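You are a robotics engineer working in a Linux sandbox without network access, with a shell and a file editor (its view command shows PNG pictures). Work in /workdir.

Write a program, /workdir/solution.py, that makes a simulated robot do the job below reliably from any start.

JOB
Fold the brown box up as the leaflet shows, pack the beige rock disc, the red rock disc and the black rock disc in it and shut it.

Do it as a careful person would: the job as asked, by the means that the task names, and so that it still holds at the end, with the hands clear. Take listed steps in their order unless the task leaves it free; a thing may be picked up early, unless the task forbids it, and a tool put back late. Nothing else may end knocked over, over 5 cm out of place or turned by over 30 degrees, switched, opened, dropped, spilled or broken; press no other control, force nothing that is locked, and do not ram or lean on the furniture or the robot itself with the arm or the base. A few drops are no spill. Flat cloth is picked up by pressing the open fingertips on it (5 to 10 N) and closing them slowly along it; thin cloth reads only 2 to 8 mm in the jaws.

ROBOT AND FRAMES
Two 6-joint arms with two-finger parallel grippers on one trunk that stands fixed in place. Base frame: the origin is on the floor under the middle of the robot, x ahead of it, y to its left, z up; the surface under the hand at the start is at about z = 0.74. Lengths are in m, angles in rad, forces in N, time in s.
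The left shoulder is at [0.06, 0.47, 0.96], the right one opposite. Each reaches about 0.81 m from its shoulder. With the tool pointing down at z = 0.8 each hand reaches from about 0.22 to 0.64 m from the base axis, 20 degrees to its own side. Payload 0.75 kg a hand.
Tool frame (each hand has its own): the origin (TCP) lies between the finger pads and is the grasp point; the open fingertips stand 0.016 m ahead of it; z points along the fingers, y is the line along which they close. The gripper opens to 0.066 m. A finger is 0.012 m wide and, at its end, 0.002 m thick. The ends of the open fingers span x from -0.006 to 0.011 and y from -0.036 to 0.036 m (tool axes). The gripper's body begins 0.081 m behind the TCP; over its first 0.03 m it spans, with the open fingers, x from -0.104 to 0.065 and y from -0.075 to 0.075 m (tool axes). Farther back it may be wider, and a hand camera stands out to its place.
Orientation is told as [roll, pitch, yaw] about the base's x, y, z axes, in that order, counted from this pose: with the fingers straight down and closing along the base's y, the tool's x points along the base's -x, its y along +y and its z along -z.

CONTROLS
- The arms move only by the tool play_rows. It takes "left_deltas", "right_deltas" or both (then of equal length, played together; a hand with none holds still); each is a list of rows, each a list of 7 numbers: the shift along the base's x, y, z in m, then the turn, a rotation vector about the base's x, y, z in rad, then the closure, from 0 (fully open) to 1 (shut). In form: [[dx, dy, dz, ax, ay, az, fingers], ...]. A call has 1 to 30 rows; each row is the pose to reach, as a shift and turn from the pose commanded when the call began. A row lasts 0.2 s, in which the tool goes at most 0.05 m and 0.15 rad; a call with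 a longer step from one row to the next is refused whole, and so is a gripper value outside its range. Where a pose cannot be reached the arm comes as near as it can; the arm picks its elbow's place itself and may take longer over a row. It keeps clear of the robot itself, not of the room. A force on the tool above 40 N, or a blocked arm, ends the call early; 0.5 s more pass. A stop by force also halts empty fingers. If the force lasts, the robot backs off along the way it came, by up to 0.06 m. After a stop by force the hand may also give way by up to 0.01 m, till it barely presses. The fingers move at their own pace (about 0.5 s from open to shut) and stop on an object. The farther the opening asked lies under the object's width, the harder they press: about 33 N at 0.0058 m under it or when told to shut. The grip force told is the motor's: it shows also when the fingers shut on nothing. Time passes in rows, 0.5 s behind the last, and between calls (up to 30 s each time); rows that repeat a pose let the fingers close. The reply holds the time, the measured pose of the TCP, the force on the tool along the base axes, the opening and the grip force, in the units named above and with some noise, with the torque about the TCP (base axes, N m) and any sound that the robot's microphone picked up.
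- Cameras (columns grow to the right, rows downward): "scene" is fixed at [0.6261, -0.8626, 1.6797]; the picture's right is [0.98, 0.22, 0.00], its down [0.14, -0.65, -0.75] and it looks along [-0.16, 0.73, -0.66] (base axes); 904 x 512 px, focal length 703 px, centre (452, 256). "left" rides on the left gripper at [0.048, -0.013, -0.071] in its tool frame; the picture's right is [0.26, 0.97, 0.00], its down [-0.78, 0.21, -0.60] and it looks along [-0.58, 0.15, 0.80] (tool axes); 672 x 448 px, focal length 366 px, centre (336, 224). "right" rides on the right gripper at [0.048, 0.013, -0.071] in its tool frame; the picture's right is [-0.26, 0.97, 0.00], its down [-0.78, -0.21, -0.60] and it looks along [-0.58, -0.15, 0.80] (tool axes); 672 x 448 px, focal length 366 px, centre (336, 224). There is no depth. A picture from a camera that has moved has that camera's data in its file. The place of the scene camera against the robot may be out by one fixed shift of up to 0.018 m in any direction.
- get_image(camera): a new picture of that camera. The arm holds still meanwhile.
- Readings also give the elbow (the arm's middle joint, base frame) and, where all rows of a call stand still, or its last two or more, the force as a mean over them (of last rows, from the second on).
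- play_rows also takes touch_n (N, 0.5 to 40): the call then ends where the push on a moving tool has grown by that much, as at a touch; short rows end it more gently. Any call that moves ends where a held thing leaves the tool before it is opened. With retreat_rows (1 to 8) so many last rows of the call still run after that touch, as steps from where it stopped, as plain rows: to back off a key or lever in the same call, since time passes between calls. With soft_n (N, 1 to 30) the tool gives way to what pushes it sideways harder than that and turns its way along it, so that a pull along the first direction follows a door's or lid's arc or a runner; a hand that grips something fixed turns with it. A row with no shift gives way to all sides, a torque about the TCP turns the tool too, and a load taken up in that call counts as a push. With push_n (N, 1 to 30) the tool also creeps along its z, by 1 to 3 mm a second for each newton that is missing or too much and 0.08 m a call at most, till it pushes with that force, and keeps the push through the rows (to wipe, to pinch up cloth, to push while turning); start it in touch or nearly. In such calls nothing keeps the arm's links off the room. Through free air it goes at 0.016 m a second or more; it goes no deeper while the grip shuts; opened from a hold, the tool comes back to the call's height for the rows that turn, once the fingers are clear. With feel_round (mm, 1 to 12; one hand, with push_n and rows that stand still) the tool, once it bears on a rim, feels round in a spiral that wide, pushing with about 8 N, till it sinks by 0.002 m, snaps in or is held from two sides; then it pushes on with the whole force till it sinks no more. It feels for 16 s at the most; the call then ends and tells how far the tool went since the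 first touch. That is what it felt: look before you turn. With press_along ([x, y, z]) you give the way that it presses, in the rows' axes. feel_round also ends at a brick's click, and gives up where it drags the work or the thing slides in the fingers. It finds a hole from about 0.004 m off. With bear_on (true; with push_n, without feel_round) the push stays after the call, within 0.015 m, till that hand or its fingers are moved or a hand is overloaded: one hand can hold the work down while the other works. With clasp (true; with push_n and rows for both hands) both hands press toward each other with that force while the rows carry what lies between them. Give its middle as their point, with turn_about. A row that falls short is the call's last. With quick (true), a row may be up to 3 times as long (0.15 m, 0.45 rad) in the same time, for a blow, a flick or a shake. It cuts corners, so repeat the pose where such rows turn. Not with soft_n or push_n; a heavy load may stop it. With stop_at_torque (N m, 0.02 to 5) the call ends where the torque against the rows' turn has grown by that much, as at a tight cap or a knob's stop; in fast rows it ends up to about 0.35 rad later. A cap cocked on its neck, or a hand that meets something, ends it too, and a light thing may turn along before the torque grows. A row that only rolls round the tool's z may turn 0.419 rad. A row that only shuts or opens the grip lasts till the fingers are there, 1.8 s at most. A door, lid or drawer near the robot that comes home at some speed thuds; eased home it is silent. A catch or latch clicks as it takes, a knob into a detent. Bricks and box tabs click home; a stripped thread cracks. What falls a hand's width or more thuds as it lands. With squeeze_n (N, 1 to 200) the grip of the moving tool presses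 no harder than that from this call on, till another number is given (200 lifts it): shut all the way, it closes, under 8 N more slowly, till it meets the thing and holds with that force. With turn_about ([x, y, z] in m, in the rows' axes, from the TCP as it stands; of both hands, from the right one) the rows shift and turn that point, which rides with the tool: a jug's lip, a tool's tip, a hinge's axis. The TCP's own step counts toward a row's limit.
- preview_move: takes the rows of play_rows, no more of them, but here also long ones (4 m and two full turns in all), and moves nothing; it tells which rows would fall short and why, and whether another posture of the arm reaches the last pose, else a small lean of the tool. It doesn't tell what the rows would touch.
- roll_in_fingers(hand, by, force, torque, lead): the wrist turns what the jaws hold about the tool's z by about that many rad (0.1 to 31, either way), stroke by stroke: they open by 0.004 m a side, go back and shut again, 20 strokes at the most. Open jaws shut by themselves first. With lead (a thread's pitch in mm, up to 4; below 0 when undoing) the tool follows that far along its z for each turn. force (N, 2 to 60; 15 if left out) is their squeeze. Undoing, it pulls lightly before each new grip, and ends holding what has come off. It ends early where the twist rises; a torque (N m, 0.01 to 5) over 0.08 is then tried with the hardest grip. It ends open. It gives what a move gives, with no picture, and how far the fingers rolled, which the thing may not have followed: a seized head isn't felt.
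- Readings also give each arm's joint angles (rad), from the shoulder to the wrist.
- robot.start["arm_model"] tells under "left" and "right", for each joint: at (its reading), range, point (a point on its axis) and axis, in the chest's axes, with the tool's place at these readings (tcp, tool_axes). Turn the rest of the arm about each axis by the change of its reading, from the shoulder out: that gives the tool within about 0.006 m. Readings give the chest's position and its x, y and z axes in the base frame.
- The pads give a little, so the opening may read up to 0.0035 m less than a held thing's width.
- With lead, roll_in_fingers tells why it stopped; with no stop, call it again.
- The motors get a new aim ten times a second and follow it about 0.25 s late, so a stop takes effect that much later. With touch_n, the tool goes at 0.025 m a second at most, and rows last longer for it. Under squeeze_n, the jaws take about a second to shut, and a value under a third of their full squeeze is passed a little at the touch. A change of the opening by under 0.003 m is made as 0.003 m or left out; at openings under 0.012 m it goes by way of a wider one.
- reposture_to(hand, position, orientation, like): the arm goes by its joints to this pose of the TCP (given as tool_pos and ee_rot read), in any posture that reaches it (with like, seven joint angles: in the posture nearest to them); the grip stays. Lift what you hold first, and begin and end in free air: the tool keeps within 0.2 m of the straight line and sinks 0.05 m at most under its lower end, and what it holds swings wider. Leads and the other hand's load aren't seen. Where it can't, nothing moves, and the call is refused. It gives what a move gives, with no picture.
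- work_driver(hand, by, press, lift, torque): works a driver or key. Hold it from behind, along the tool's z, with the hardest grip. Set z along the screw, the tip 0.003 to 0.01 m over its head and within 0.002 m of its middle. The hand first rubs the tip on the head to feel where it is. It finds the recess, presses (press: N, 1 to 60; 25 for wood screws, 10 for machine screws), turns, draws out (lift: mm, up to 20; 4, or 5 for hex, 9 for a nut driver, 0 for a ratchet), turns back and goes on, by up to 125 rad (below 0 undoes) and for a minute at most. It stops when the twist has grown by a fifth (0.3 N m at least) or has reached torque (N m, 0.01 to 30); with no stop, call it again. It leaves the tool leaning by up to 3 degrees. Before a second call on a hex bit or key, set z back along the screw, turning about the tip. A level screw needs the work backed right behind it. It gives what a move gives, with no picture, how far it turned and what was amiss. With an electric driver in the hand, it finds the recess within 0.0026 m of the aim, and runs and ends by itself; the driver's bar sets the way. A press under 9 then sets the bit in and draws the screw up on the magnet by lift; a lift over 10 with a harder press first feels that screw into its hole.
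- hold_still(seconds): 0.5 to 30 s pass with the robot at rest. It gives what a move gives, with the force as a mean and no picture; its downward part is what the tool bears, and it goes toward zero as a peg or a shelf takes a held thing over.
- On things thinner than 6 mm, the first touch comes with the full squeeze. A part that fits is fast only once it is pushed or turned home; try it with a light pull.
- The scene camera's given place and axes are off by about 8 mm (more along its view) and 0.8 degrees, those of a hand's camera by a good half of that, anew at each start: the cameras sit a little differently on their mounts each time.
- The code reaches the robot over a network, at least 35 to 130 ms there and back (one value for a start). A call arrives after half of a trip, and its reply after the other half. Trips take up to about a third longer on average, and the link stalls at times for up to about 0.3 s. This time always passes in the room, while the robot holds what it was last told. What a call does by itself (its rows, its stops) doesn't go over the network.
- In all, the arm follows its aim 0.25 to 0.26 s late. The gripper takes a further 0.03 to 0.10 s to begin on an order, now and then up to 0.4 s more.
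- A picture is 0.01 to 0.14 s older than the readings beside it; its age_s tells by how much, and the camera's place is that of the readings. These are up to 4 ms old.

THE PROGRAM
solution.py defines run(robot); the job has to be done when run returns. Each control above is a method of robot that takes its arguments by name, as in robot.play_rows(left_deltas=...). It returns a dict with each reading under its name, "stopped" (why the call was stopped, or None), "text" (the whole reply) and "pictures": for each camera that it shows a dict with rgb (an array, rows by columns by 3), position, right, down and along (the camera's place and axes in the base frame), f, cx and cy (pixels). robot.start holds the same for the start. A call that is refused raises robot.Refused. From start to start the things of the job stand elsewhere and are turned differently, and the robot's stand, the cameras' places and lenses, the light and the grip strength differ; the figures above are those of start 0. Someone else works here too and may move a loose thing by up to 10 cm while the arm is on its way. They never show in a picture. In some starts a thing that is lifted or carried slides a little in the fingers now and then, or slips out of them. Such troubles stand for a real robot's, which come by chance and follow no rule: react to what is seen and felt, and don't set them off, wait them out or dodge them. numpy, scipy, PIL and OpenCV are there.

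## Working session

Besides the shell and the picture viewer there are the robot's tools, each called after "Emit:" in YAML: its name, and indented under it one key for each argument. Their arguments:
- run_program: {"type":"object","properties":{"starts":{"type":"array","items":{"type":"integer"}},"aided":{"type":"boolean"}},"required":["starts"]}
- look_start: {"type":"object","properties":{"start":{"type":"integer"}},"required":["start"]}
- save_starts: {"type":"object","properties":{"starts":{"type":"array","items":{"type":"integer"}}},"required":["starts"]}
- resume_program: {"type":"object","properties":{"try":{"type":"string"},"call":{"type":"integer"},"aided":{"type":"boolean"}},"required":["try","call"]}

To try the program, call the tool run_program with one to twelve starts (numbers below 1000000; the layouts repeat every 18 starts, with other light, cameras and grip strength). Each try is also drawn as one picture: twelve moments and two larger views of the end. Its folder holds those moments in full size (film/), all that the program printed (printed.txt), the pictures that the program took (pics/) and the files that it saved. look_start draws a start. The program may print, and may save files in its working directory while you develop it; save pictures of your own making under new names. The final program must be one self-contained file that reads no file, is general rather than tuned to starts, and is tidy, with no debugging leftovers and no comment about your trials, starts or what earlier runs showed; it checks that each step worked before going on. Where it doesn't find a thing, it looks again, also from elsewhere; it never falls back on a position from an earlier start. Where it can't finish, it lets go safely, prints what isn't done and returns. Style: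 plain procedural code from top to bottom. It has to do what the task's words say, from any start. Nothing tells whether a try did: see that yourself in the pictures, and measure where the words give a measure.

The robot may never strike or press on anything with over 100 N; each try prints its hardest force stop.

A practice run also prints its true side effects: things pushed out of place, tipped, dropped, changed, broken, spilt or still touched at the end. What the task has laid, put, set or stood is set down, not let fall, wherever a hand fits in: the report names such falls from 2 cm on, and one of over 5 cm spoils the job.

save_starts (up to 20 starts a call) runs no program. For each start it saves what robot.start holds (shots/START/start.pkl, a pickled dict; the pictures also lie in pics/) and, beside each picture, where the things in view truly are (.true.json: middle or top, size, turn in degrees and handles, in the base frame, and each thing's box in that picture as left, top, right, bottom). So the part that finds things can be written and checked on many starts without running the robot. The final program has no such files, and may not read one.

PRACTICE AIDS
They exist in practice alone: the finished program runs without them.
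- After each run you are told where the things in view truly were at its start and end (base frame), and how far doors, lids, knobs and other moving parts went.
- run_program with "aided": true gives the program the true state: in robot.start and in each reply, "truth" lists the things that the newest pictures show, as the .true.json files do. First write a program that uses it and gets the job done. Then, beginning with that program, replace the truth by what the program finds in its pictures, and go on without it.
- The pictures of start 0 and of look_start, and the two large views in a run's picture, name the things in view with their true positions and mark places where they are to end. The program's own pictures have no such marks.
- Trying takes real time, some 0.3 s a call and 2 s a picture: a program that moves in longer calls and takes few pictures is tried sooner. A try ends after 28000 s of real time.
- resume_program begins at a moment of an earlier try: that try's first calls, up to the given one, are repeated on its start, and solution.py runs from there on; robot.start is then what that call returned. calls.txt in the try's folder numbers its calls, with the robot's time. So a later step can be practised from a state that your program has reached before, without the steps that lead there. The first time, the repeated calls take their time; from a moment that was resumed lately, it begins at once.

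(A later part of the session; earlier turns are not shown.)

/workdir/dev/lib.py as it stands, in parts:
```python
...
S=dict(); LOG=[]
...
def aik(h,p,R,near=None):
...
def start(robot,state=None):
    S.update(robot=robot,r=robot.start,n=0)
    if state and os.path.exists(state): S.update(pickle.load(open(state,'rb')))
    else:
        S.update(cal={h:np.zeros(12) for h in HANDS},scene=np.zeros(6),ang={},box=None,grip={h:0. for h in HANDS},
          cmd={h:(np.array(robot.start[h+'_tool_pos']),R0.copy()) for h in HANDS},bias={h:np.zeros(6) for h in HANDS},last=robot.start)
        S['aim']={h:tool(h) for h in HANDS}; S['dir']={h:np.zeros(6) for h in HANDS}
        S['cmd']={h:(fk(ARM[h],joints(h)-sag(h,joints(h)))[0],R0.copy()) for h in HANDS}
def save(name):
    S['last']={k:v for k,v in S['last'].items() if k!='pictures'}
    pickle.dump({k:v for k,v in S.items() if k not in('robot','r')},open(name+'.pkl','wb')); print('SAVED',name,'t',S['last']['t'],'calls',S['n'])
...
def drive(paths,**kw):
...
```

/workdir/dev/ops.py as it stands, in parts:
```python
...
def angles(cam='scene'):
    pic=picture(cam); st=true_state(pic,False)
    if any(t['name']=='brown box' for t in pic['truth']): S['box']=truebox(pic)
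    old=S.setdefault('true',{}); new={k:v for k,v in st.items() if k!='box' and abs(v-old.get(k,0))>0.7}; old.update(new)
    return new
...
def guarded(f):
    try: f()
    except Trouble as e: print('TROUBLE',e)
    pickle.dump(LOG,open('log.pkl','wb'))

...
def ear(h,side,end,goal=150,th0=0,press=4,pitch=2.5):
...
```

```bash
cd /workdir; cat dev/lib.py
```

```text
import pickle, os
from boxm import *
from scipy.optimize import least_squares
np.set_printoptions(precision=4,suppress=True,linewidth=200)
HANDS=('left','right'); SIDE={'left':1,'right':-1}
TIP=np.array([0.003,0,0.016]); OPEN=0.066
FRIC=np.array([2,13.5,5.5,2.5,2.5,2])*1e-3
GIVE=np.array([0,3,1.8,12,6,70])*1e-3
def sag(h,q):
    p,R,P,A=fk(ARM[h],q); t=np.zeros(6)
    for j,m,c in [(1,0.79,P[1]*0.3+P[2]*0.7),(2,0.32,P[2]*.45+P[3]*.55),(3,0.41,P[3]*.5+P[4]*.5),(4,0.115,P[4]+R[:,2]*0.047),(5,0.6,P[4]+R[:,2]*0.11-R[:,0]*0.01)]:
        t[:j+1]+=(np.cross(c-P[:j+1],[0,0,-9.81*m])*A[:j+1]).sum(1)
    return t*GIVE
S=dict(); LOG=[]
def Rx(a): return rodr([1,0,0],a)
def Ry(a): return rodr([0,1,0],a)
def Rz(a): return rodr([0,0,1],a)
def wrap(a): return (a+np.pi)%(2*np.pi)-np.pi
def aik(h,p,R,near=None):
    s=SIDE[h]; w=p-0.1998*R[:,2]-[0.06,0.47*s,0.96]; L1,L2,b=0.30586,0.2999,np.arctan2(0.0596,0.3)
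    az=np.arctan2(w[1],w[0]); r=np.hypot(w[0],w[1]); d=np.linalg.norm(w); dd=np.clip(d,0.05,L1+L2-1e-4)
    q2=np.pi/2-np.arctan2(w[2],r)-np.arccos((L1**2+dd**2-L2**2)/(2*L1*dd))-b
    q3=np.pi-np.arccos((L1**2+L2**2-dd**2)/(2*L1*L2))+b
    M=(Rz(az)@Ry(q2+q3-np.pi/2)).T@R@ARM[h]['R'].T
    q5=np.arccos(np.clip(M[0,0],-1,1)); a4=np.arctan2(M[1,0],-M[2,0]); a6=np.arctan2(M[0,1],M[0,2])
    q=np.array([-s*az,q2,q3,-s*a4,q5,-s*a6]); alt=np.r_[q[:3],wrap(q[3]+np.pi),-q5,wrap(q[5]+np.pi)]
    if near is not None and np.abs(alt-near).sum()<np.abs(q-near).sum(): q=alt
    rg=ARM[h]['rng']
    return q,min((q-rg[:,0]).min(),(rg[:,1]-q).min(),(L1+L2-d)*10)
def start(robot,state=None):
    S.update(robot=robot,r=robot.start,n=0)
    if state and os.path.exists(state): S.update(pickle.load(open(state,'rb')))
    else:
        S.update(cal={h:np.zeros(12) for h in HANDS},scene=np.zeros(6),ang={},box=None,grip={h:0. for h in HANDS},
          cmd={h:(np.array(robot.start[h+'_tool_pos']),R0.copy()) for h in HANDS},bias={h:np.zeros(6) for h in HANDS},last=robot.start)
        S['aim']={h:tool(h) for h in HANDS}; S['dir']={h:np.zeros(6) for h in HANDS}
        S['cmd']={h:(fk(ARM[h],joints(h)-sag(h,joints(h)))[0],R0.copy()) for h in HANDS}
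def save(name):
    S['last']={k:v for k,v in S['last'].items() if k!='pictures'}
    pickle.dump({k:v for k,v in S.items() if k not in('robot','r')},open(name+'.pkl','wb')); print('SAVED',name,'t',S['last']['t'],'calls',S['n'])
def joints(h,r=None):
    r=r or S['last']; return np.array(r[h+'_joint angles'])[J6]
def tool(h,q=None,cal=None):
    cal=S['cal'][h] if cal is None else cal
    return fk(ARM[h],(joints(h) if q is None else q)+cal[:6])[:2]
def call(name,**kw):
    r=getattr(S['robot'],name)(**kw); S['n']+=1
    if 't' in r and 'left_tool_pos' in r: S['last']=r
    return r
def picture(c):
    r=call('get_image',camera=c); pic=r['pictures'][c]; pic['name']=c; pic['truth']=r.get('truth')
    if c!='scene':
        pic['q']=joints(c); p,R,_,_=fk(ARM[c],pic['q']); c0=camof(pic); pic['mount']=(R.T@(c0[0]-p),R.T@c0[1])
    return pic
def camera(pic,cal=None):
    c=pic['name']
    if c=='scene':
        x=S['scene'] if cal is None else cal; c0=camof(pic); return c0[0]+x[:3],expm(x[3:])@c0[1]
    x=S['cal'][c] if cal is None else cal; p,R=tool(c,pic['q'],x)
    return p+R@(pic['mount'][0]+x[6:9]),R@expm(x[9:12])@pic['mount'][1]
# ---- motion
def between(a,b,step,turn=0.09):
    d=b[0]-a[0]; w=logm(b[1]@a[1].T); n=int(max(1,np.ceil(np.linalg.norm(d)/step),np.ceil(np.linalg.norm(w)/turn)))
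    return [(a[0]+d*k/n,expm(w*k/n)@a[1]) for k in range(1,n+1)]
def play(paths,grips=None,ff=1.0,**kw):
    """paths: hand -> list of true TCP poses, one for each row"""
    n=max(len(p) for p in paths.values()); plan={}
    for h,path in paths.items():
        path=list(path)+[path[-1]]*(n-len(path)); q0=aik(h,*S['aim'][h],joints(h))[0]; out=[]
        g=(grips or {}).get(h,S['grip'][h]); g=[g]*n if np.isscalar(g) else list(g)+[g[-1]]*(n-len(g))
        for T,gk in zip(path,g):
            q,room=aik(h,*T,q0)
            if room<0: print('!! out of reach',h,T[0],q,room)
            S['dir'][h]=np.clip(S['dir'][h]+(q-q0)/0.003,-1,1); q0=q
            out.append((fk(ARM[h],q-S['cal'][h][:6]-sag(h,q)+S['bias'][h]+ff*FRIC*S['dir'][h])[:2],gk,T))
        plan[h]=out
    for i in range(0,n,30):
        rows={}
        for h,out in plan.items():
            p0,Ra=S['cmd'][h]; rows[h+'_deltas']=[[*map(float,C[0]-p0),*map(float,logm(C[1]@Ra.T)),float(g)] for C,g,_ in out[i:i+30]]
        r=call('play_rows',**rows,**kw)
        for h,out in plan.items(): S['cmd'][h],S['grip'][h],S['aim'][h]=out[:i+30][-1]
        if not r['stopped']:
            for h in HANDS: LOG.append((h,aik(h,*S['cmd'][h],joints(h))[0],joints(h),np.r_[r[h+'_ft_force'],r[h+'_torque']],S['dir'][h].copy(),S.get('tag',''),np.array(r[h+'_tool_pos'])))
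        extra=[l for l in r['text'].split('\n') if not l.startswith(('t:','left_','right_','chest','left joints','right joints','stops so far','stopped in'))]
        if r['stopped'] or extra: print('  >>',r['stopped'],extra)
        if r['stopped']:
            for h in plan: S['cmd'][h]=fk(ARM[h],joints(h))[:2]; S['aim'][h]=tool(h)
            break
    return r
def go(h,T,grip=None,step=0.035,**kw):
    path=between(S['aim'][h],T,step)
    return play({h:path+[T]*1},None if grip is None else {h:grip},**kw)
def err(h):
    p,R=tool(h); return p-S['aim'][h][0]
def qerr(h): return aik(h,*S['aim'][h],joints(h))[0]-S['cal'][h][:6]-joints(h)
def learn(h,gain=0.5):
    S['bias'][h]=S['bias'][h]+gain*np.clip(qerr(h),-0.02,0.02)
def settle(h,tol=0.0012,n=3):
    for k in range(n):
        if np.linalg.norm(err(h))<tol: break
        e=qerr(h); d=S['dir'][h]; new=np.where(abs(e)>0.002,np.sign(e),d)
        S['bias'][h]=S['bias'][h]+0.7*np.where(new*d>0,e,0.5*e); S['dir'][h]=new
        play({h:[S['aim'][h]]*2})
    return err(h)
# ---- box frame
def B(p):
    b=S['box']; return Rz(b[2])@np.asarray(p,float)+[b[0],b[1],0.74]
def toB(p):
    b=S['box']; return Rz(-b[2])@(p-[b[0],b[1],0.74])
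def dirB(v): return Rz(S['box'][2])@np.asarray(v,float)
def axes(z,y):
    z=unit(z); y=unit(np.asarray(y,float)-z*np.dot(y,z)); return np.c_[np.cross(y,z),y,z]
def lean(az,tilt):
    a,t=np.radians([az,tilt]); return np.array([np.cos(a)*np.sin(t),np.sin(a)*np.sin(t),-np.cos(t)])
def hdir(az): a=np.radians(az); return np.array([np.cos(a),np.sin(a),0])
def at(p,R,y=0):
    """pose with the fingertip (at tool y) on the box point p; R in box axes"""
    Rw=Rz(S['box'][2])@R; return B(p)-Rw@(TIP+[0,y,0]),Rw
def tipB(h,y=0):
    p,R=tool(h); return toB(p+R@(TIP+[0,y,0]))
def true_state(pic,show=True):
    out={}
    for t in pic['truth'] or []:
        if 'now' in t: out[t['name'][10:]]=t['now']
        if t['name']=='brown box': out['box']=t['centre']+[t['yaw'],t['tilt']]
    if show: print('   truth',{k:v for k,v in out.items() if k=='box' or abs(v)>0.5})
    return out
# ---- calibration
def calibrate(pics):
    F=frames(S['box'],{}); obs=[]; b0=np.array(S['box'])
    for pic in pics:
        cam,O,res,H=pnp(pic,coarse(pic,camera(pic),F),F)
        if H is None or len(O)<60 or np.median(abs(res))>0.5: print('bad view',pic['name'],len(O)); continue
        C=np.linalg.inv(H)*1.0+np.diag([0.0004**2]*3+[0.0015**2]*3)
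        obs.append((pic,cam,np.linalg.cholesky(np.linalg.inv(C)).T))
    sig=np.r_[[0.03,0.015,0.02,0.05,0.03,0.04,.004,.004,.004,.007,.007,.002]*2,[.02]*3,[.015]*3,1,1,1]
    def res(x):
        Q=Rz(x[32]); o=np.r_[b0[:2],0]; out=[]
        for pic,cam,W in obs:
            c=camera(pic,{'left':x[:12],'right':x[12:24],'scene':x[24:30]}[pic['name']])
            out.append(W@np.r_[Q.T@(c[0]-o-[x[30],x[31],0])+o-cam[0],logm(Q.T@c[1]@cam[1].T)])
        return np.r_[np.concatenate(out),x/sig]
    x=least_squares(res,np.zeros(33),loss='soft_l1',f_scale=2,x_scale=sig).x
    S['cal']={'left':x[:12],'right':x[12:24]}; S['scene']=x[24:30]; S['box']=b0+x[30:]
    print('calibrated',len(obs),'rms',np.sqrt(np.mean(res(x)[:-33]**2)),'box',S['box'][:2],np.degrees(S['box'][2]))
    for h in HANDS: S['aim'][h]=fk(ARM[h],aik(h,*S['aim'][h],joints(h))[0]+S['cal'][h][:6])[:2]; print(h,np.degrees(x[:6] if h=='left' else x[12:18]))
PARK={'left':np.array([0.33,0.36,1.05]),'right':np.array([0.35,-0.36,1.05])}
def path_ok(h,a,b,q):
    for T in between(a,b,0.03):
        q,room=aik(h,*T,q)
        if room<0.08 or q[4]<0.25: return None
    return q
def survey(nv=8):
    play({h:between(S['aim'][h],(PARK[h],R0),0.035) for h in HANDS})
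    pics=[picture('scene')]; b=true_state(pics[0])['box']; S['box']=np.array([b[0],b[1],np.radians(b[3])])
    rng=np.random.default_rng(1); c=B([0,0,0]); Y=dirB([0,1,0])
    for h in HANDS:
        n=0; s=SIDE[h]; cam=np.array([0.048,-0.013*s,-0.071]); look=unit(unit([-0.577,0.153*s,0.802])-0.2*np.array([-.776,.205*s,-.596]))
        while n<nv:
            R=Rz(rng.uniform(-1.2,1.2)+(0.2 if s>0 else 0.9))@rpy([rng.uniform(-.6,.6),rng.uniform(-.4,.7),0])
            p=c+Y*rng.uniform(0,0.1)-R@look*rng.uniform(0.2,0.32)-R@cam
            if p[2]<0.82 or p[0]<0.25 or (p-R[:,2]*0.12)[0]<0.28 or (p-c)@Y>0.15 or (p-R[:,2]*0.15-c)@Y>0.15: continue
            if path_ok(h,S['aim'][h],(p,R),joints(h)) is None: continue
            go(h,(p,R)); e0=err(h); pics.append(picture(h)); n+=1
            print(h,'err',e0*1e3,S['bias'][h]*1e3); learn(h,0.35)
        go(h,(PARK[h],R0))
    calibrate(pics)
def truebox(pic):
    """box pose from truth pivots (finer than the rounded yaw)"""
    T={t['name']:t for t in pic['truth']}; A=[];Bv=[]
    for n,p in (('brown box',(0,0)),('brown box right side',(.0965,0)),('brown box left side',(-.0965,0)),('brown box front wall',(0,-.0615)),('brown box back wall',(0,.0615))):
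        if n in T: A.append(p); Bv.append(T[n].get('pivot',T[n]['centre'])[:2])
    A=np.array(A);Bv=np.array(Bv); a=A-A.mean(0); b=Bv-Bv.mean(0)
    y=np.arctan2((a[:,0]*b[:,1]-a[:,1]*b[:,0]).sum(),(a*b).sum()) if len(A)>2 else np.radians(T['brown box']['yaw'])
    return np.r_[Bv.mean(0)-Rz(y)[:2,:2]@A.mean(0),y]
def show(h,tag='',cam='scene',y=0,upd=False):
    st=''
    if cam:
        pic=picture(cam); st=true_state(pic,False); st={k:v for k,v in st.items() if k=='box' or abs(v)>0.5}
        if upd: S['box']=truebox(pic)+S.get('boxoff',0)
    print(S['n'],tag,h[0],'tip',np.round(tipB(h,y)*1e3,1),'err',np.round(Rz(-S['box'][2])@err(h)*1e3,1),'F',np.round(Rz(-S['box'][2])@S['last'][h+'_ft_force'],1),st)
    return st
# ---- motion, second version: rows carry a grip and a force
STIFF=np.array([57,265,227,50,55,25.])
TH=0.0026
def Step(T,grip=None,F=None,y=0): return dict(T=T,grip=grip,F=F,y=y)

class Trouble(Exception): pass
def hand_balls(T,w=OPEN):
    pts=[(0,s*w/2,0.003,0.003) for s in (1,-1)]+[(0,s*(w/2+.005),.03,.012) for s in (1,-1)]+[(x,s*(w/2+.01),.062,.013) for s in (1,-1) for x in (-.013,.013)]
    pts+=[(x,y,.11,.017) for x in (-.012,.012) for y in (-.06,-.02,.02,.06)]+[(-.085,0,.125,.032),(.05,0,.095,.018),(0,0,.15,.033),(0,0,.216,.045)]
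    P=np.array(pts); return T[0]+np.c_[P[:,0],P[:,1],0.016-P[:,2]]@T[1].T,P[:,3]
def room(h,T,w=OPEN):
    """smallest reserve of a pose, 1 = enough"""
    q,lim=aik(h,*T); P,r=hand_balls(T,w)
    plate=(np.hypot(np.maximum(P[:,0]-0.150,0),np.maximum(abs(P[:,2]-0.8115)-0.0215,0))-r-0.028).min()
    return min(lim/0.06,(q[4]-0.12)/0.15,plate/0.012,(2.7-abs(q[3]))/0.3)
def drive(paths,**kw):
    n=max(len(p) for p in paths.values()); plan={h:[] for h in paths}; prev={h:S['cmd'][h] for h in paths}
    S.setdefault('spring',{}); g=dict(S['grip']); qn={h:aik(h,*S['aim'][h])[0] for h in paths}
    for k in range(n):
        C={}
        for h,path in paths.items():
            s=path[min(k,len(path)-1)]; s=s if isinstance(s,dict) else Step(s)
            q,lim=aik(h,*s['T'])
            if lim<0 or abs(q-qn[h]).max()>1.2: raise Trouble('out of reach %s %s %s %s'%(h,s['T'][0],q,qn[h]))
            qs=q.copy()
            if s['F'] is not None:
                p,R,P,A=fk(ARM[h],q); qs+=jac(p+R@(TIP+[0,s['y'],0]),P,A)[:3].T@s['F']/STIFF
            S['dir'][h]=np.clip(S['dir'][h]+(qs-S['spring'].get(h,qn[h]))/0.003,-1,1); S['spring'][h]=qs; qn[h]=q
            C[h]=fk(ARM[h],qs-S['cal'][h][:6]-sag(h,q)+S['bias'][h]+FRIC*S['dir'][h])[:2]
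            if s['grip'] is not None: g[h]=s['grip']
            S['aim'][h]=s['T']
        m=max(len(between(prev[h],C[h],0.048,0.145)) for h in paths)
        for h in paths:
            d=C[h][0]-prev[h][0]; w=logm(C[h][1]@prev[h][1].T)
            plan[h]+=[((prev[h][0]+d*i/m,expm(w*i/m)@prev[h][1]),g[h]) for i in range(1,m+1)]; prev[h]=C[h]
    n=len(next(iter(plan.values())))
    for i in range(0,n,30):
        rows={}
        for h,out in plan.items():
            p0,Ra=S['cmd'][h]; rows[h+'_deltas']=[[*map(float,C[0]-p0),*map(float,logm(C[1]@Ra.T)),float(np.clip(gk,0,1))] for C,gk in out[i:i+30]]
        r=call('play_rows',**rows,**kw)
        for h,out in plan.items():
            S['cmd'][h],S['grip'][h]=out[:i+30][-1]
            if not r['stopped']: LOG.append((h,aik(h,*S['cmd'][h],joints(h))[0],joints(h),np.r_[r[h+'_ft_force'],r[h+'_torque']],S['dir'][h].copy()))
        extra=[l for l in r['text'].split('\n') if not l.startswith(('t:','left_','right_','chest','left joints','right joints','stops so far','stopped in'))]
        if r['stopped'] or extra: print('  >>',r['stopped'],extra)
        if r['stopped']:
            for h in plan: S['cmd'][h]=fk(ARM[h],joints(h)-sag(h,joints(h)))[:2]; S['aim'][h]=tool(h); S['spring'].pop(h)
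        if r['stopped'] or 'out of reach' in r['text'] or min(joints(h)[4] for h in plan)<0: raise Trouble('stopped')
    return r
def move(h,T,grip=None,step=0.035,F=None,y=0,**kw):
    return drive({h:[Step(t,grip,F,y) for t in between(S['aim'][h],T,step)+[T]]},**kw)
def route(h,T,high):
    a=S['aim'][h]; up=lambda T:(np.r_[T[0][:2],max(T[0][2],0.74+high)],T[1]); A,Z=up(a),up(T)
    qa,qz=aik(h,*A)[0],aik(h,*Z)[0]; n=int(max(np.linalg.norm(Z[0]-A[0])/0.04,abs(qz-qa).max()/0.14))+1; mid=[]
    for k in np.linspace(0,1,n+1)[1:-1]:
        p,R=fk(ARM[h],qa+(qz-qa)*k)[:2]; mid.append((np.r_[p[:2],max(p[2],A[0][2]+(Z[0][2]-A[0][2])*k)],R))
    return between(a,A,0.03)+mid+[Z]+between(Z,T,0.025)+[T]
def travel(h,T,grip=None,high=0.09):
    path=route(h,T,high); return drive({h:[Step(t,grip if k>2 else None) for k,t in enumerate(path)]},squeeze_n=200)
def trim(h,tol=0.0012,n=3):
    for k in range(n):
        if np.linalg.norm(err(h))<tol: break
        e=np.clip(qerr(h),-0.02,0.02); d=S['dir'][h]; new=np.where(abs(e)>0.002,np.sign(e),d)
        S['bias'][h]=S['bias'][h]+0.7*np.where(new*d>0,e,0.5*e); S['dir'][h]=new
        drive({h:[S['aim'][h]]*2})
    return err(h)
def sync(h):
    p,R=S['cmd'][h]; call('reposture_to',hand=h,position=list(map(float,p)),orientation=list(map(float,Rot.from_matrix(R@R0.T).as_euler('xyz'))))
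def width(h): return S['last'][h+'_grip_width']
def tilt_of(h):
    y=tool(h)[1][:,1]; return np.degrees(np.arcsin(y[2]))
```

```bash
cd /workdir; cat dev/ops.py; cat dev/boxm.py
```

```text
from lib import *
UP=np.array([0,0,1.])
CREASE={'left':([-0.0965,0,0],[-1,0,0],0.0433),'right':([0.0965,0,0],[1,0,0],0.0433),
 'left wing':([-0.092,0.173,0],[-1,0,0],0.0349),'right wing':([0.092,0.173,0],[1,0,0],0.0349),
 'flap':([0,0.218,0],[0,1,0],0.0345),'inner':([0.053,-0.1114,0],[0,-1,0],0.0442)}
def plane_pose(c,x,z,t,y,s,psi=0):
    """fingertip (tool offset y outward) at x outside the crease and z over the table; t: lean inward"""
    hinge,out=np.array(c[0],float),np.array(c[1],float); t=np.radians(t)
    u=out*np.cos(t)+UP*np.sin(t); zz=out*np.sin(t)-UP*np.cos(t)
    R=rodr(u,np.radians(psi))@axes(zz,s*u)
    return at(hinge+out*x+UP*z,R,s*y)
def angles(cam='scene'):
    pic=picture(cam); st=true_state(pic,False)
    if any(t['name']=='brown box' for t in pic['truth']): S['box']=truebox(pic)
    old=S.setdefault('true',{}); new={k:v for k,v in st.items() if k!='box' and abs(v-old.get(k,0))>0.7}; old.update(new)
    return new
def rep(h,tag,c=None,s=1,cam=None):
    w=width(h); st=angles(cam) if cam else ''
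    f=(lambda p:np.array([(p-np.array(c[0]))@np.array(c[1]),p[2]])*1e3) if c else (lambda p:p*1e3)
    print(S['n'],tag,'in',f(tipB(h,-s*w/2)).round(1),'out',f(tipB(h,s*w/2)).round(1),'w %.1f/%.0fN'%(w*1e3,S['last'][h+'_finger_force']),'t %.1f'%(s*tilt_of(h)),'F',(Rz(-S['box'][2])@S['last'][h+'_ft_force']).round(0),(qerr(h)*1e3).round(0),st)


def best(h,options,poses,cost=lambda o:0):
    def score(o):
        Ts=poses(*o); q=np.array([aik(h,*T)[0] for T in Ts])
        return min(1,min(room(h,T) for T in Ts))*3-cost(o)-0.05*abs(q[:,5]).max()-3*(abs(np.diff(q,axis=0)).max()>2)
    o=max(options,key=score); r=min(room(h,T) for T in poses(*o))
    if r<0: raise Trouble('no room %s %.1f'%(o,r))
    return o
def edge_of(L,d):
    th=np.radians(d); return np.array([L*np.cos(th)+HALF*np.sin(th),L*np.sin(th)-HALF*np.cos(th)-HALF])
def pinch_path(L,a,th0,goal,tmax=37):
    """(angle, lean, opening) along one stroke"""
    hgt=max(edge_of(L,th0)[1],0); out=[]
    def stick(d):
        e=edge_of(L,d)+[a,0]; return np.degrees(np.arctan2(e[1],e[0])-np.arcsin(min(1,hgt/np.linalg.norm(e))))
    through=th0>25 and stick(tmax+57)<tmax
    for d in np.arange(th0,goal+0.1,0.5):
        t=min(tmax,max(stick(d),tmax*(d-th0)/max(105-th0,25))) if through else stick(d)
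        if t>tmax: break
        e=edge_of(L,d)+[a,0]; u=np.array([np.cos(np.radians(t)),np.sin(np.radians(t))]); n=np.array([np.sin(np.radians(d)),-np.cos(np.radians(d))])
        if e@u<0.003: break
        out.append((d,t,e@u if d<90+t else (a*n[0]-HALF*n[1]+HALF)/(u@n)))
    return np.array(out)
def thin(path,dt=2.6,dw=0.0015):
    keep=[path[0]]
    for p in path[1:-1]:
        if abs(p[1]-keep[-1][1])>min(dt,0.8+0.4*len(keep)) or abs(p[2]-keep[-1][2])>dw: keep.append(p)
    return np.array(keep+[path[-1]])
def pinch(h,name,th0,goal,N=20,hold=2,H1=10):
    c=CREASE[name]; L=c[2]; flat=th0<6; a=min(0.061-edge_of(L,th0)[0],L+0.004); t0=-3. if flat else 1.
    P=lambda t,w,z=TH,s=1,psi=0:plane_pose(c,-a-0.001,z,t,-(w/2+(0.002 if t>0 else 0.001)),s,psi)
    s,psi=best(h,[(s,psi) for s in (1,-1) for psi in range(-25,26,5)],lambda s,psi:[P(t,0.06,TH,s,psi) for t in (-3,12,24,31,37)],lambda o:0.03*abs(o[1]))
    z0=TH+0.003*abs(np.sin(np.radians(psi)))
    Q=lambda t,w,z=z0:P(t,w,z,s,psi); y=lambda w:-s*w/2
    travel(h,Q(t0,OPEN,0.012+L*np.sin(np.radians(th0))),0,0.07); learn(h); trim(h)
    F=np.array([0,0,-N]); T=Q(t0,OPEN); w0=a+edge_of(L,th0)[0]
    drive({h:[Step(t) for t in between(S['aim'][h],T,0.004)]+[Step(T,0,F*k,y(OPEN)) for k in (0.3,0.6,1,1)]})
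    got=S['last'][h+'_ft_force'][2]; F=F*np.clip(1+0.8*(22-got)/N,0.4,1.5)
    drive({h:[Step(Q(t0,w0),1-(w0-0.008)/OPEN,F,y(w0))]*6},squeeze_n=H1 if flat else 5)
    dw=np.clip(width(h)-w0+(0.0015 if flat else 0.0007),-0.005,0.004); path=thin(pinch_path(L,a+dw,th0,goal)); through=path[-1,0]>100
    print(name,'from',th0,'a %.1f%+.1f'%(a*1e3,dw*1e3),'s',s,'psi',psi,'N',got,'end',path[-1])
    row=lambda th,t,w,under,k=1:Step(Q(t,min(w,OPEN)),1-min(w-under,OPEN)/OPEN,F*k,y(w))
    if through: drive({h:[row(*p,0.001) for p in path]+[row(*path[-1],0.002)]*hold},squeeze_n=11)
    else: drive({h:[row(*p,0.006) for p in path]+[row(*path[-1],0.006)]*hold},squeeze_n=H1 if flat else 5)
    rep(h,'top',c,s,'scene')
    rest=0.6*(path[-1,0]-12); back=[p for p in path[::-1] if p[0]>rest-4][::2]
    dw=np.clip(width(h)-path[-1,2],-0.006,0.003)+0.002; t,w=back[-1][1:]
    drive({h:[Step(S['aim'][h],None,F*0.4,y(path[-1,2]))]*2+[row(th,t,w+dw,0,0.4) for th,t,w in back]+[row(0,t,w+dw+k*0.004,0,0.2) for k in (1,2,3)]})
    p,R=S['aim'][h]; move(h,(p+UP*0.05,R),step=0.015); st=angles(); print('   rest',st)
    return st
def carry(h,name,th,pose,Y=0.0):
    c=CREASE[name]; c=(np.array(c[0])+[0,Y,0],c[1],c[2]); a=np.radians(th); r=c[2]-0.022; b0=S['box'].copy()
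    def G(s,psi,k=0,r=r):
        S['box']=b0+(pose-b0)*k; T=plane_pose(c,r*np.cos(a),HALF+0.001+r*np.sin(a),th-90,0,s,psi); S['box']=b0; return T
    s,psi=best(h,[(s,psi) for s in (1,-1) for psi in range(-30,31,10)],lambda s,psi:[G(s,psi,k) for k in (0,.5,1)],lambda o:0.02*abs(o[1]))
    travel(h,G(s,psi,0,0.06),0.55); learn(h); move(h,G(s,psi),step=0.015); drive({h:[Step(G(s,psi),1)]*4},squeeze_n=20)
    rows=[G(s,psi,k) for k in np.linspace(0,1,int(np.linalg.norm((pose-b0)*[1,1,0.15])/0.008)+2)]
    drive({h:rows+rows[-1:]}); drive({h:[Step(rows[-1],0.55)]*3}); move(h,G(s,psi,1,0.08),step=0.02)
    st=angles(); print('carried',S['box']-pose,st)
TRUE={'left':'left side','right':'right side','left wing':'left lid wing','right wing':'right lid wing','flap':'lid flap','inner':'inner wall'}
def fold(h,name,goal,want,tries=4,th=0):
    for k in range(tries):
        pinch(h,name,th,goal); st=S['true']; th=st.get(TRUE[name],0)+(st.get('wall top',0) if name=='inner' else 0)
        if th>want: break
    return th
def guarded(f):
    try: f()
    except Trouble as e: print('TROUBLE',e)
    pickle.dump(LOG,open('log.pkl','wb'))

def panel_frame(name,ang):
    R,t=frames([0,0,0],{k:np.radians(v) for k,v in ang.items()})[name]; return R,t-[0,0,0.74]
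def ear(h,side,end,goal=150,th0=0,press=4,pitch=2.5):
    name=side+' '+end+' ear'; sx=1 if side=='right' else -1; sy=1 if end=='back' else -1; a0=S['true'][side+' side']; A=88
    shift=np.array([sx*0.022*np.cos(np.radians(a0))*0.7,0,0]); corner=np.array([sx*0.0965,sy*0.0583,0])
    def G(th,s,up=0.0,k=0):
        R,t=panel_frame(name,{side:A,name:th}); p=R@[sx*(0.0965+0.022),sy*(0.0583+0.030),0]+t+UP*up; Q=Rx(sy*k*np.radians(pitch))
        return at(corner+Q@(p-corner)+shift,Q@axes(R@[-sx,0,0],s*R[:,2]))
    (s,)=best(h,[(1,),(-1,)],lambda s:[G(th0,s,0.04)]+[G(t,s) for t in np.linspace(th0,goal,6)]); F=-UP*press
    travel(h,G(th0,s,0.035),0.5); learn(h); move(h,G(th0,s),step=0.012); trim(h); drive({h:[Step(G(th0,s),1)]*4},squeeze_n=20); b0=S['box'].copy()
    drive({h:[Step(G(t,s,0,1),1,F) for t in [th0,*np.linspace(th0,goal,22),goal]]})
    rep(h,name+' s%d'%s,cam='scene'); d=S['box']-b0; print('   moved',d*[1e3,1e3,57.3]); S['box']=b0
    rest=0.6*(goal-16); drive({h:[Step(G(t,s,0,1),1,F) for t in np.linspace(goal,rest,10)]+[G(rest,s)]})
    drive({h:[Step(G(rest,s),0.65)]*3}); move(h,G(rest,s,0.06),step=0.02); print('   rest',angles())
HOME=np.array([0.345,0.135,np.radians(-35)])
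import cv2
from scipy import ndimage
from kin import *
HALF=0.0013
def mir(half): return half+[(-x,y) for x,y in half[::-1]]
def panels():
    P={}
    P['base']=(None,None,None,mir([(96.5,-61.5),(96.5,61.5)]))
    P['front']=('base',(0,-61.5),(-1,0),mir([(97.8,-104.7),(97.8,-64),(96.5,-61.5)]))
    P['top']=('front',(0,-104.7),(-1,0),mir([(94.5,-111.4),(94.5,-104.7)]))
    P['inner']=('top',(0,-111.4),(-1,0),mir([(36.5,-153),(37.5,-155.6),(69,-155.6),(70,-152.9),(92.3,-152.9),(94.5,-111.4)]))
    P['back']=('base',(0,61.5),(1,0),mir([(96.5,61.5),(96.5,104.7)]))
    P['lid']=('back',(0,104.7),(1,0),mir([(92.6,104.7),(92.6,218.1)]))
    P['flap']=('lid',(0,218),(1,0),mir([(86.8,218.1),(75.6,252.5)]))
    for n,s in (('right',1),('left',-1)):
        f=lambda pts:[(s*x,y) for x,y in pts][::s]
        P[n]=('base',(s*96.5,0),(0,-s),f([(96.5,-58.3),(139.8,-58.3),(139.8,58.3),(96.5,58.3)]))
        P[n+' front ear']=(n,(0,-58.3),(-1,0),f([(99.6,-114),(128,-114),(138,-94.5),(138,-58.3),(99.6,-58.3)]))
        P[n+' back ear']=(n,(0,58.3),(1,0),f([(99.4,58.3),(138,58.3),(138,89),(127.7,108.7),(99.4,108.7)]))
        P[n+' wing']=('lid',(s*92,0),(0,-s),f([(92.6,110.9),(99,112.2),(106,117),(113,124.5),(120,135),(126.9,148.8),(126.9,197.7),(92.6,211.4)]))
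    return {k:(v[0],None if v[1] is None else np.r_[v[1],0]/1000,None if v[1] is None else np.r_[v[2],0.],np.array(v[3],float)/1000) for k,v in P.items()}
PAN=panels()
SLOTS=[np.array([(s*x,y) for x,y in [(35,-57.2),(35,-52.8),(71.5,-52.8),(71.5,-57.2)]][::s])/1000 for s in (1,-1)]
def frames(pose,ang):
    R=rodr([0,0,1],pose[2]); F={'base':(R,np.array([pose[0],pose[1],0.74+HALF]))}
    for k,(par,pt,ax,_) in PAN.items():
        if par:
            Q=rodr(ax,ang.get(k,0)); R,t=F[par]; F[k]=(R@Q,t+R@(pt-Q@pt))
    return F
def samples(step=0.004):
    S={}
    for k,v in PAN.items():
        out=[]
        for poly in [v[3]]+(SLOTS if k=='base' else []):
            for i,(a,b) in enumerate(zip(poly,np.roll(poly,-1,0))):
                L=np.linalg.norm(b-a); n=int(L/step)
                if L<0.006: continue
                d=(b-a)/L
                for u in (np.arange(n)+.5)/n: out.append(np.r_[a+(b-a)*u,0,d[1],-d[0],0,d,0,i if poly is v[3] else 100+i,u])
        S[k]=np.array(out)
    return S
SAM=samples()
def camof(pic): return np.array(pic['position'],float),Rot.from_matrix(np.array([pic['right'],pic['down'],pic['along']]).T).as_matrix()
def proj(pic,cam,P):
    Q=(P-cam[0])@cam[1]; z=np.maximum(Q[...,2:],0.01)
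    return Q[...,:2]/z*pic['f']+[pic['cx']-.5,pic['cy']-.5]
def lift(poly,z): return np.c_[poly,np.full(len(poly),z)]
def mask(pic,cam,F):
    M=np.zeros(pic['rgb'].shape[:2],np.uint8)
    pix=lambda k,p,z:np.round(np.clip(proj(pic,cam,lift(p,z)@F[k][0].T+F[k][1]),-4000,4000)*8).astype(np.int32)
    for k,v in PAN.items():
        a,b=pix(k,v[3],HALF),pix(k,v[3],-HALF)
        for p in (a,b): cv2.fillPoly(M,[p],1,shift=3)
        if k=='base':
            for s in SLOTS: cv2.fillPoly(M,[pix(k,s,0)],0,shift=3)
    return M
def feat(pic):
    if 'hue' not in pic:
        I=cv2.GaussianBlur(pic['rgb'].astype('f4'),(0,0),0.7)
        pic['hue']=np.log((I[...,0]+6)/(I[...,1]+6)); pic['val']=I.mean(2)
    return pic['hue'],pic['val']
def samp(I,uv): return cv2.remap(I,uv[...,0].astype('f4'),uv[...,1].astype('f4'),cv2.INTER_LINEAR,borderMode=cv2.BORDER_REPLICATE)
def outline(pic,cam,F):
    M=mask(pic,cam,F).astype('f4'); out=[]
    for ki,(k,S) in enumerate(SAM.items()):
        R,t=F[k]; c=(cam[0]-t)@R; v=c-S[:,:3]
        P=S[:,:3].copy(); P[:,2]=HALF*np.sign(v[:,2])*np.where((v*S[:,3:6]).sum(1)>0,-1,1)
        W=P@R.T+t; uv=proj(pic,cam,W)
        d=proj(pic,cam,W+1e-3*S[:,6:9]@R.T)-uv; n=np.c_[d[:,1],-d[:,0]]*-np.sign(c[2]); n/=np.linalg.norm(n,axis=1)[:,None]+1e-9
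        out.append(np.c_[np.full(len(P),ki),P,uv,n,((W-cam[0])@cam[1][:,2]),S[:,9:]])
    O=np.vstack(out); H,W=M.shape; uv,n=O[:,4:6],O[:,6:8]
    m=samp(M,uv[:,None]+n[:,None]*np.array([-2,2.2,3.5])[:,None])
    return O[(uv[:,0]>4)&(uv[:,0]<W-5)&(uv[:,1]>4)&(uv[:,1]<H-5)&(O[:,8]>0.03)&(m[:,0]>.5)&(m[:,1]<.5)&(m[:,2]<.5)]
def measure(pic,O,rng):
    hue,val=feat(pic); s=np.arange(-rng-3,rng+3.1,0.5)
    uv=O[:,None,4:6]+O[:,None,6:8]*s[:,None]
    h=samp(hue,uv); v=samp(val,uv)
    g=h[:,:-6]-h[:,6:]; g[:,:3]=0; g[:,-3:]=0
    lo=np.minimum(v[:,:-6],v[:,6:]); g=g*(lo>45)*(h[:,6:]<pic.get('green',0.0))
    i=np.argmax(g*(1-0.3*np.abs(s[3:-3])/(rng+3)),1); r=np.arange(len(O))
    idx=np.clip(i[:,None]+np.arange(-2,9),0,len(s)-1); w=h[r[:,None],idx]
    hi,lw=w[:,0],w[:,-1]; fr=np.clip((w-lw[:,None])/np.maximum(hi-lw,1e-3)[:,None],0,1)
    off=s[idx[:,0]]+0.5*(fr.sum(1)-0.5)
    return off,(g[r,i]>0.15)&(hi-lw>0.15)
NAMES=list(PAN)
def world(O,F):
    Rs=np.array([F[k][0] for k in NAMES]); ts=np.array([F[k][1] for k in NAMES]); i=O[:,0].astype(int)
    return np.einsum('nij,nj->ni',Rs[i],O[:,1:4])+ts[i]
def coarse(pic,cam,F,R=45):
    hue,val=feat(pic); O=outline(pic,cam,F); card=np.where(val>45,np.tanh(hue*8),0).astype('f4')
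    g=np.radians(np.arange(-9,9.1,0.75)); W=np.array([(a,b,c) for a in g for b in g for c in np.radians(np.arange(-9,9.1,3))])
    Rs=Rot.from_rotvec(W).as_matrix(); O=O[::2]; c0=[pic['cx']-.5,pic['cy']-.5]; sc=0
    for s in (-1,1):
        ray=np.c_[(O[:,4:6]+6*s*O[:,6:8]-c0)/pic['f'],np.ones(len(O))]; Q=ray@Rs
        uv=Q[...,:2]/Q[...,2:]*pic['f']+c0
        sc=sc-s*cv2.remap(card,uv[...,0].astype('f4'),uv[...,1].astype('f4'),cv2.INTER_NEAREST).sum(1)
    return cam[0],cam[1]@Rs[np.argmax(sc)]
def pnp(pic,cam,F,rngs=(12,8,5,3,2,2)):
    for rng in rngs:
        O=outline(pic,cam,F); off,ok=measure(pic,O,rng); O,off=O[ok],off[ok]
        if len(O)<20: return cam,O,off,None
        W=world(O,F); tg=(O[:,4:6]*O[:,6:8]).sum(1)+off
        res=lambda c:(proj(pic,c,W)*O[:,6:8]).sum(1)-tg
        mv=lambda c,x:(c[0]+x[:3],expm(x[3:])@c[1])
        for it in range(4):
            r=res(cam); J=np.array([(res(mv(cam,e*1e-5))-r)/1e-5 for e in np.eye(6)]).T
            w=1/(1+(r/(0.3*rng))**2); H=J.T@(J*w[:,None])
            cam=mv(cam,-np.linalg.solve(H+np.diag([1e4]*3+[1e3]*3)*rng,J.T@(w*r)))
    return cam,O,res(cam),H
def draw(pic,cam,F,O=None,r=None,sc=1):
    im=cv2.resize(pic['rgb'],None,fx=sc,fy=sc,interpolation=cv2.INTER_CUBIC)
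    for k,v in PAN.items():
        cv2.polylines(im,[np.round((np.clip(proj(pic,cam,lift(v[3],HALF)@F[k][0].T+F[k][1]),-3000,3000)+.5)*sc*8-4).astype(np.int32)],True,(0,0,255),1,cv2.LINE_AA,3)
    if O is not None:
        for o,x in zip(O,r): cv2.circle(im,tuple(np.round((o[4:6]+.5)*sc).astype(int)),1,(255,0,0) if abs(x)>1 else (255,255,0),-1)
    return im
```

```bash
cd /workdir; ls runs/025_start17 runs/025_start17/pics | head -40; ls v | tail -50; cat solution.py
```

```text
runs/025_start17:
calls.txt
film
film.png
home.pkl
log.pkl
pics
printed.txt
solution.py

runs/025_start17/pics:
225_scene.json
225_scene.png
226_scene.json
226_scene.png
233_scene.json
233_scene.png
240_scene.json
240_scene.png
244_scene.json
244_scene.png
a.png
b.png
leaf.png
scenes0.png
scenes1.png
scenes2.png
top0.png
top1.png
import sys; sys.path.insert(0,'/workdir/dev')
from ops import *
def run(robot):
    start(robot,'/workdir/runs/025_start17/home.pkl'); h='left'
    move(h,(np.array([0.36,0.15,0.93]),S['aim'][h][1])); travel(h,(np.array([0.36,0.15,0.93]),Rz(-0.6)@R0))
    rng=np.random.default_rng(0); out=[]; p0,Ra=S['cmd'][h]
    while len(out)<110:
        tilt=rng.choice([0,0,10,25,40]); z=lean(rng.uniform(0,360),tilt); R=axes(z,hdir(rng.uniform(0,360))); y=rng.uniform(0,0.3); zz=rng.uniform(0.755,0.82); g=rng.choice([0.,1.])
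        xs=np.arange(0.32,0.10,-0.008); Q=[aik(h,np.array([x,y,zz]),R) for x in xs]
        if min(q[1] for q in Q[:20])<0.1 or min(q[0][4] for q in Q)<0.3 or abs(Q[0][0][5])>2.3: continue
        rows=[[*map(float,np.array([x,y,zz])-p0),*map(float,logm(R@Ra.T)),float(g)] for x in xs]
        r=robot.preview_move(left_deltas=rows); out.append((R,y,zz,g,xs,r['text']))
    pickle.dump(out,open('prev.pkl','wb'))
    for o in out[:2]: print(o[-1][:500])
```

View /workdir/start0/pics/000_scene.png

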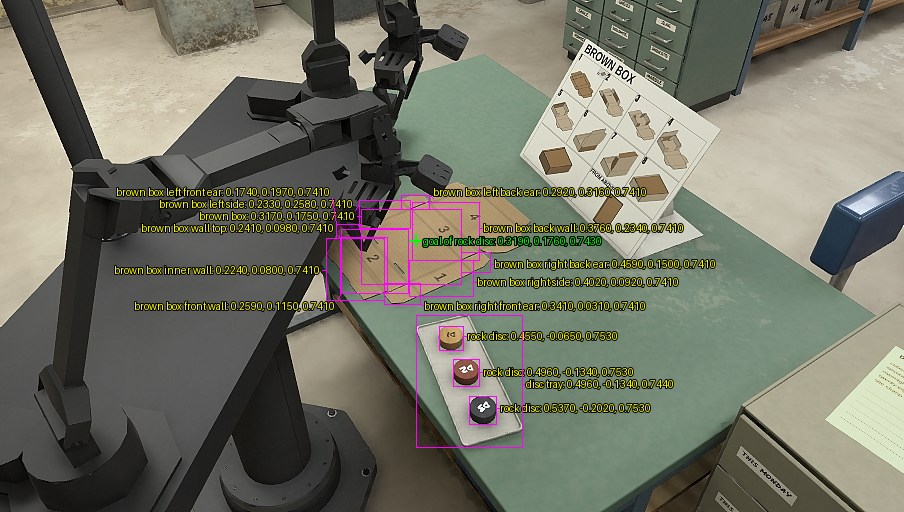

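View /workdir/v/leaf.png

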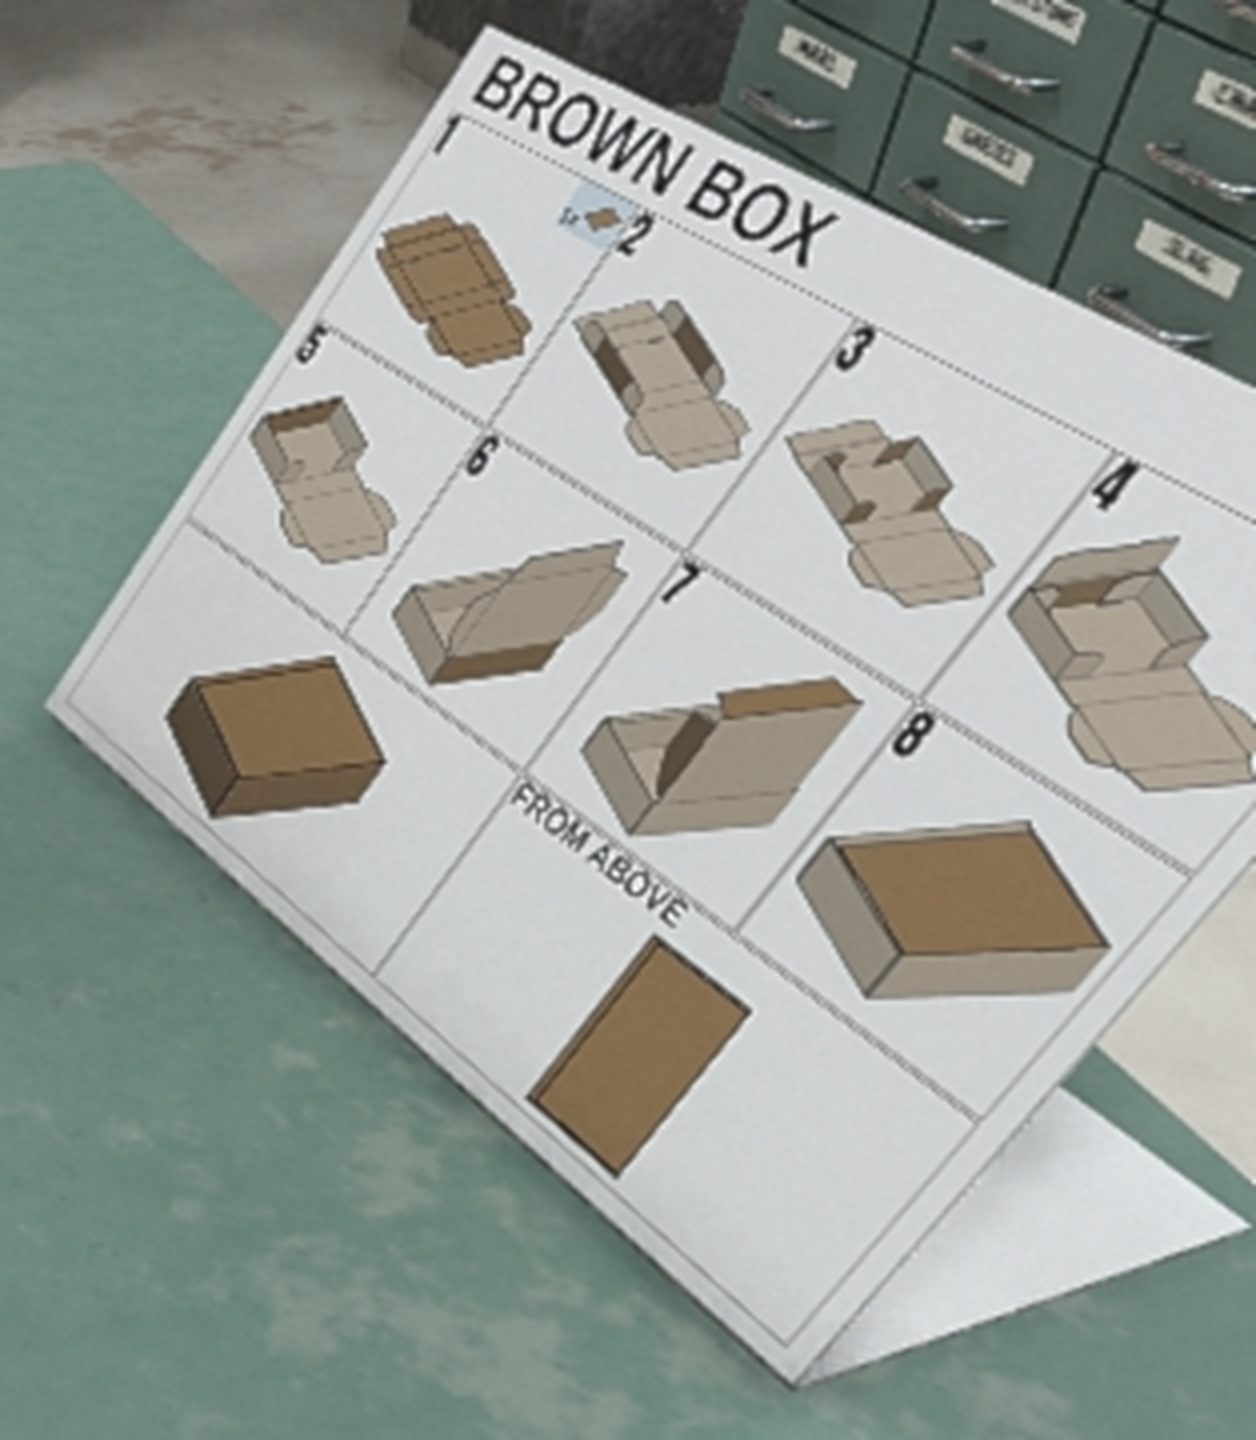

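View /workdir/runs/025_start17/pics/244_scene.png

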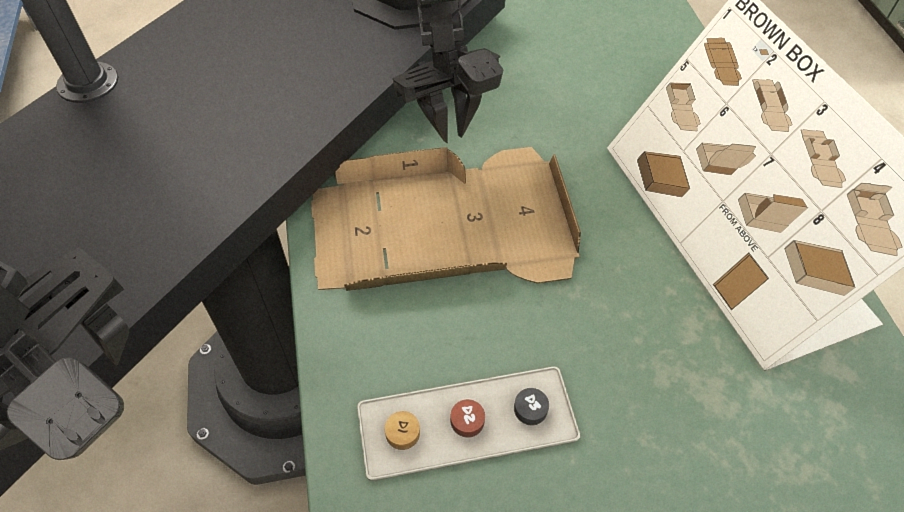

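```bash
cd /workdir; python - <<'E'
import re
s=open('dev/lib.py').read()
a=s.index('def hand_balls'); b=s.index('def drive(')
s=s[:a]+'''def _hull():
    pts=[(sx*(0.008+0.022*k),sy*(0.021+0.029*k),0.095*k) for k in np.linspace(0,1,9) for sx in (1,-1) for sy in (1,-1)]
    pts+=[(sx*0.018,y,d) for d in (0.092,0.116) for sx in (1,-1) for y in (-0.072,-0.036,0,0.036,0.072)]
    pts+=[(-0.103,y,d) for y in (-0.024,0.024) for d in (0.124,0.15)]+[(0.054,y,d) for y in (-0.02,0.02) for d in (0.094,0.12)]
    P=np.array(pts); return np.c_[P[:,:2],0.016-P[:,2]]
HULL=_hull()
def room(h,T,w=OPEN):
    """smallest reserve of a pose, 1 = enough"""
    q,lim=aik(h,*T); P=T[0]+HULL@T[1].T; dz=np.maximum(np.maximum(0.780-P[:,2],P[:,2]-0.837),0)
    plate=(P[:,0]+5*dz-0.1766).min()
    return min(lim/0.06,(q[4]-0.12)/0.15,(plate-0.002)/0.012,(2.7-abs(q[3]))/0.3)
'''+s[b:]
open('dev/lib.py','w').write(s)
E
cat > solution.py <<'E'
import sys; sys.path.insert(0,'/workdir/dev')
from ops import *
def job():
    print(angles(),S['box'])
    for side,end in (('left','back'),('left','front'),('right','back'),('right','front')):
        ear('left',side,end); print(S['box'])
    save('ears')
def run(robot):
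    start(robot,'/workdir/runs/025_start17/home.pkl'); guarded(job)
E
```

```text
(no output)
```

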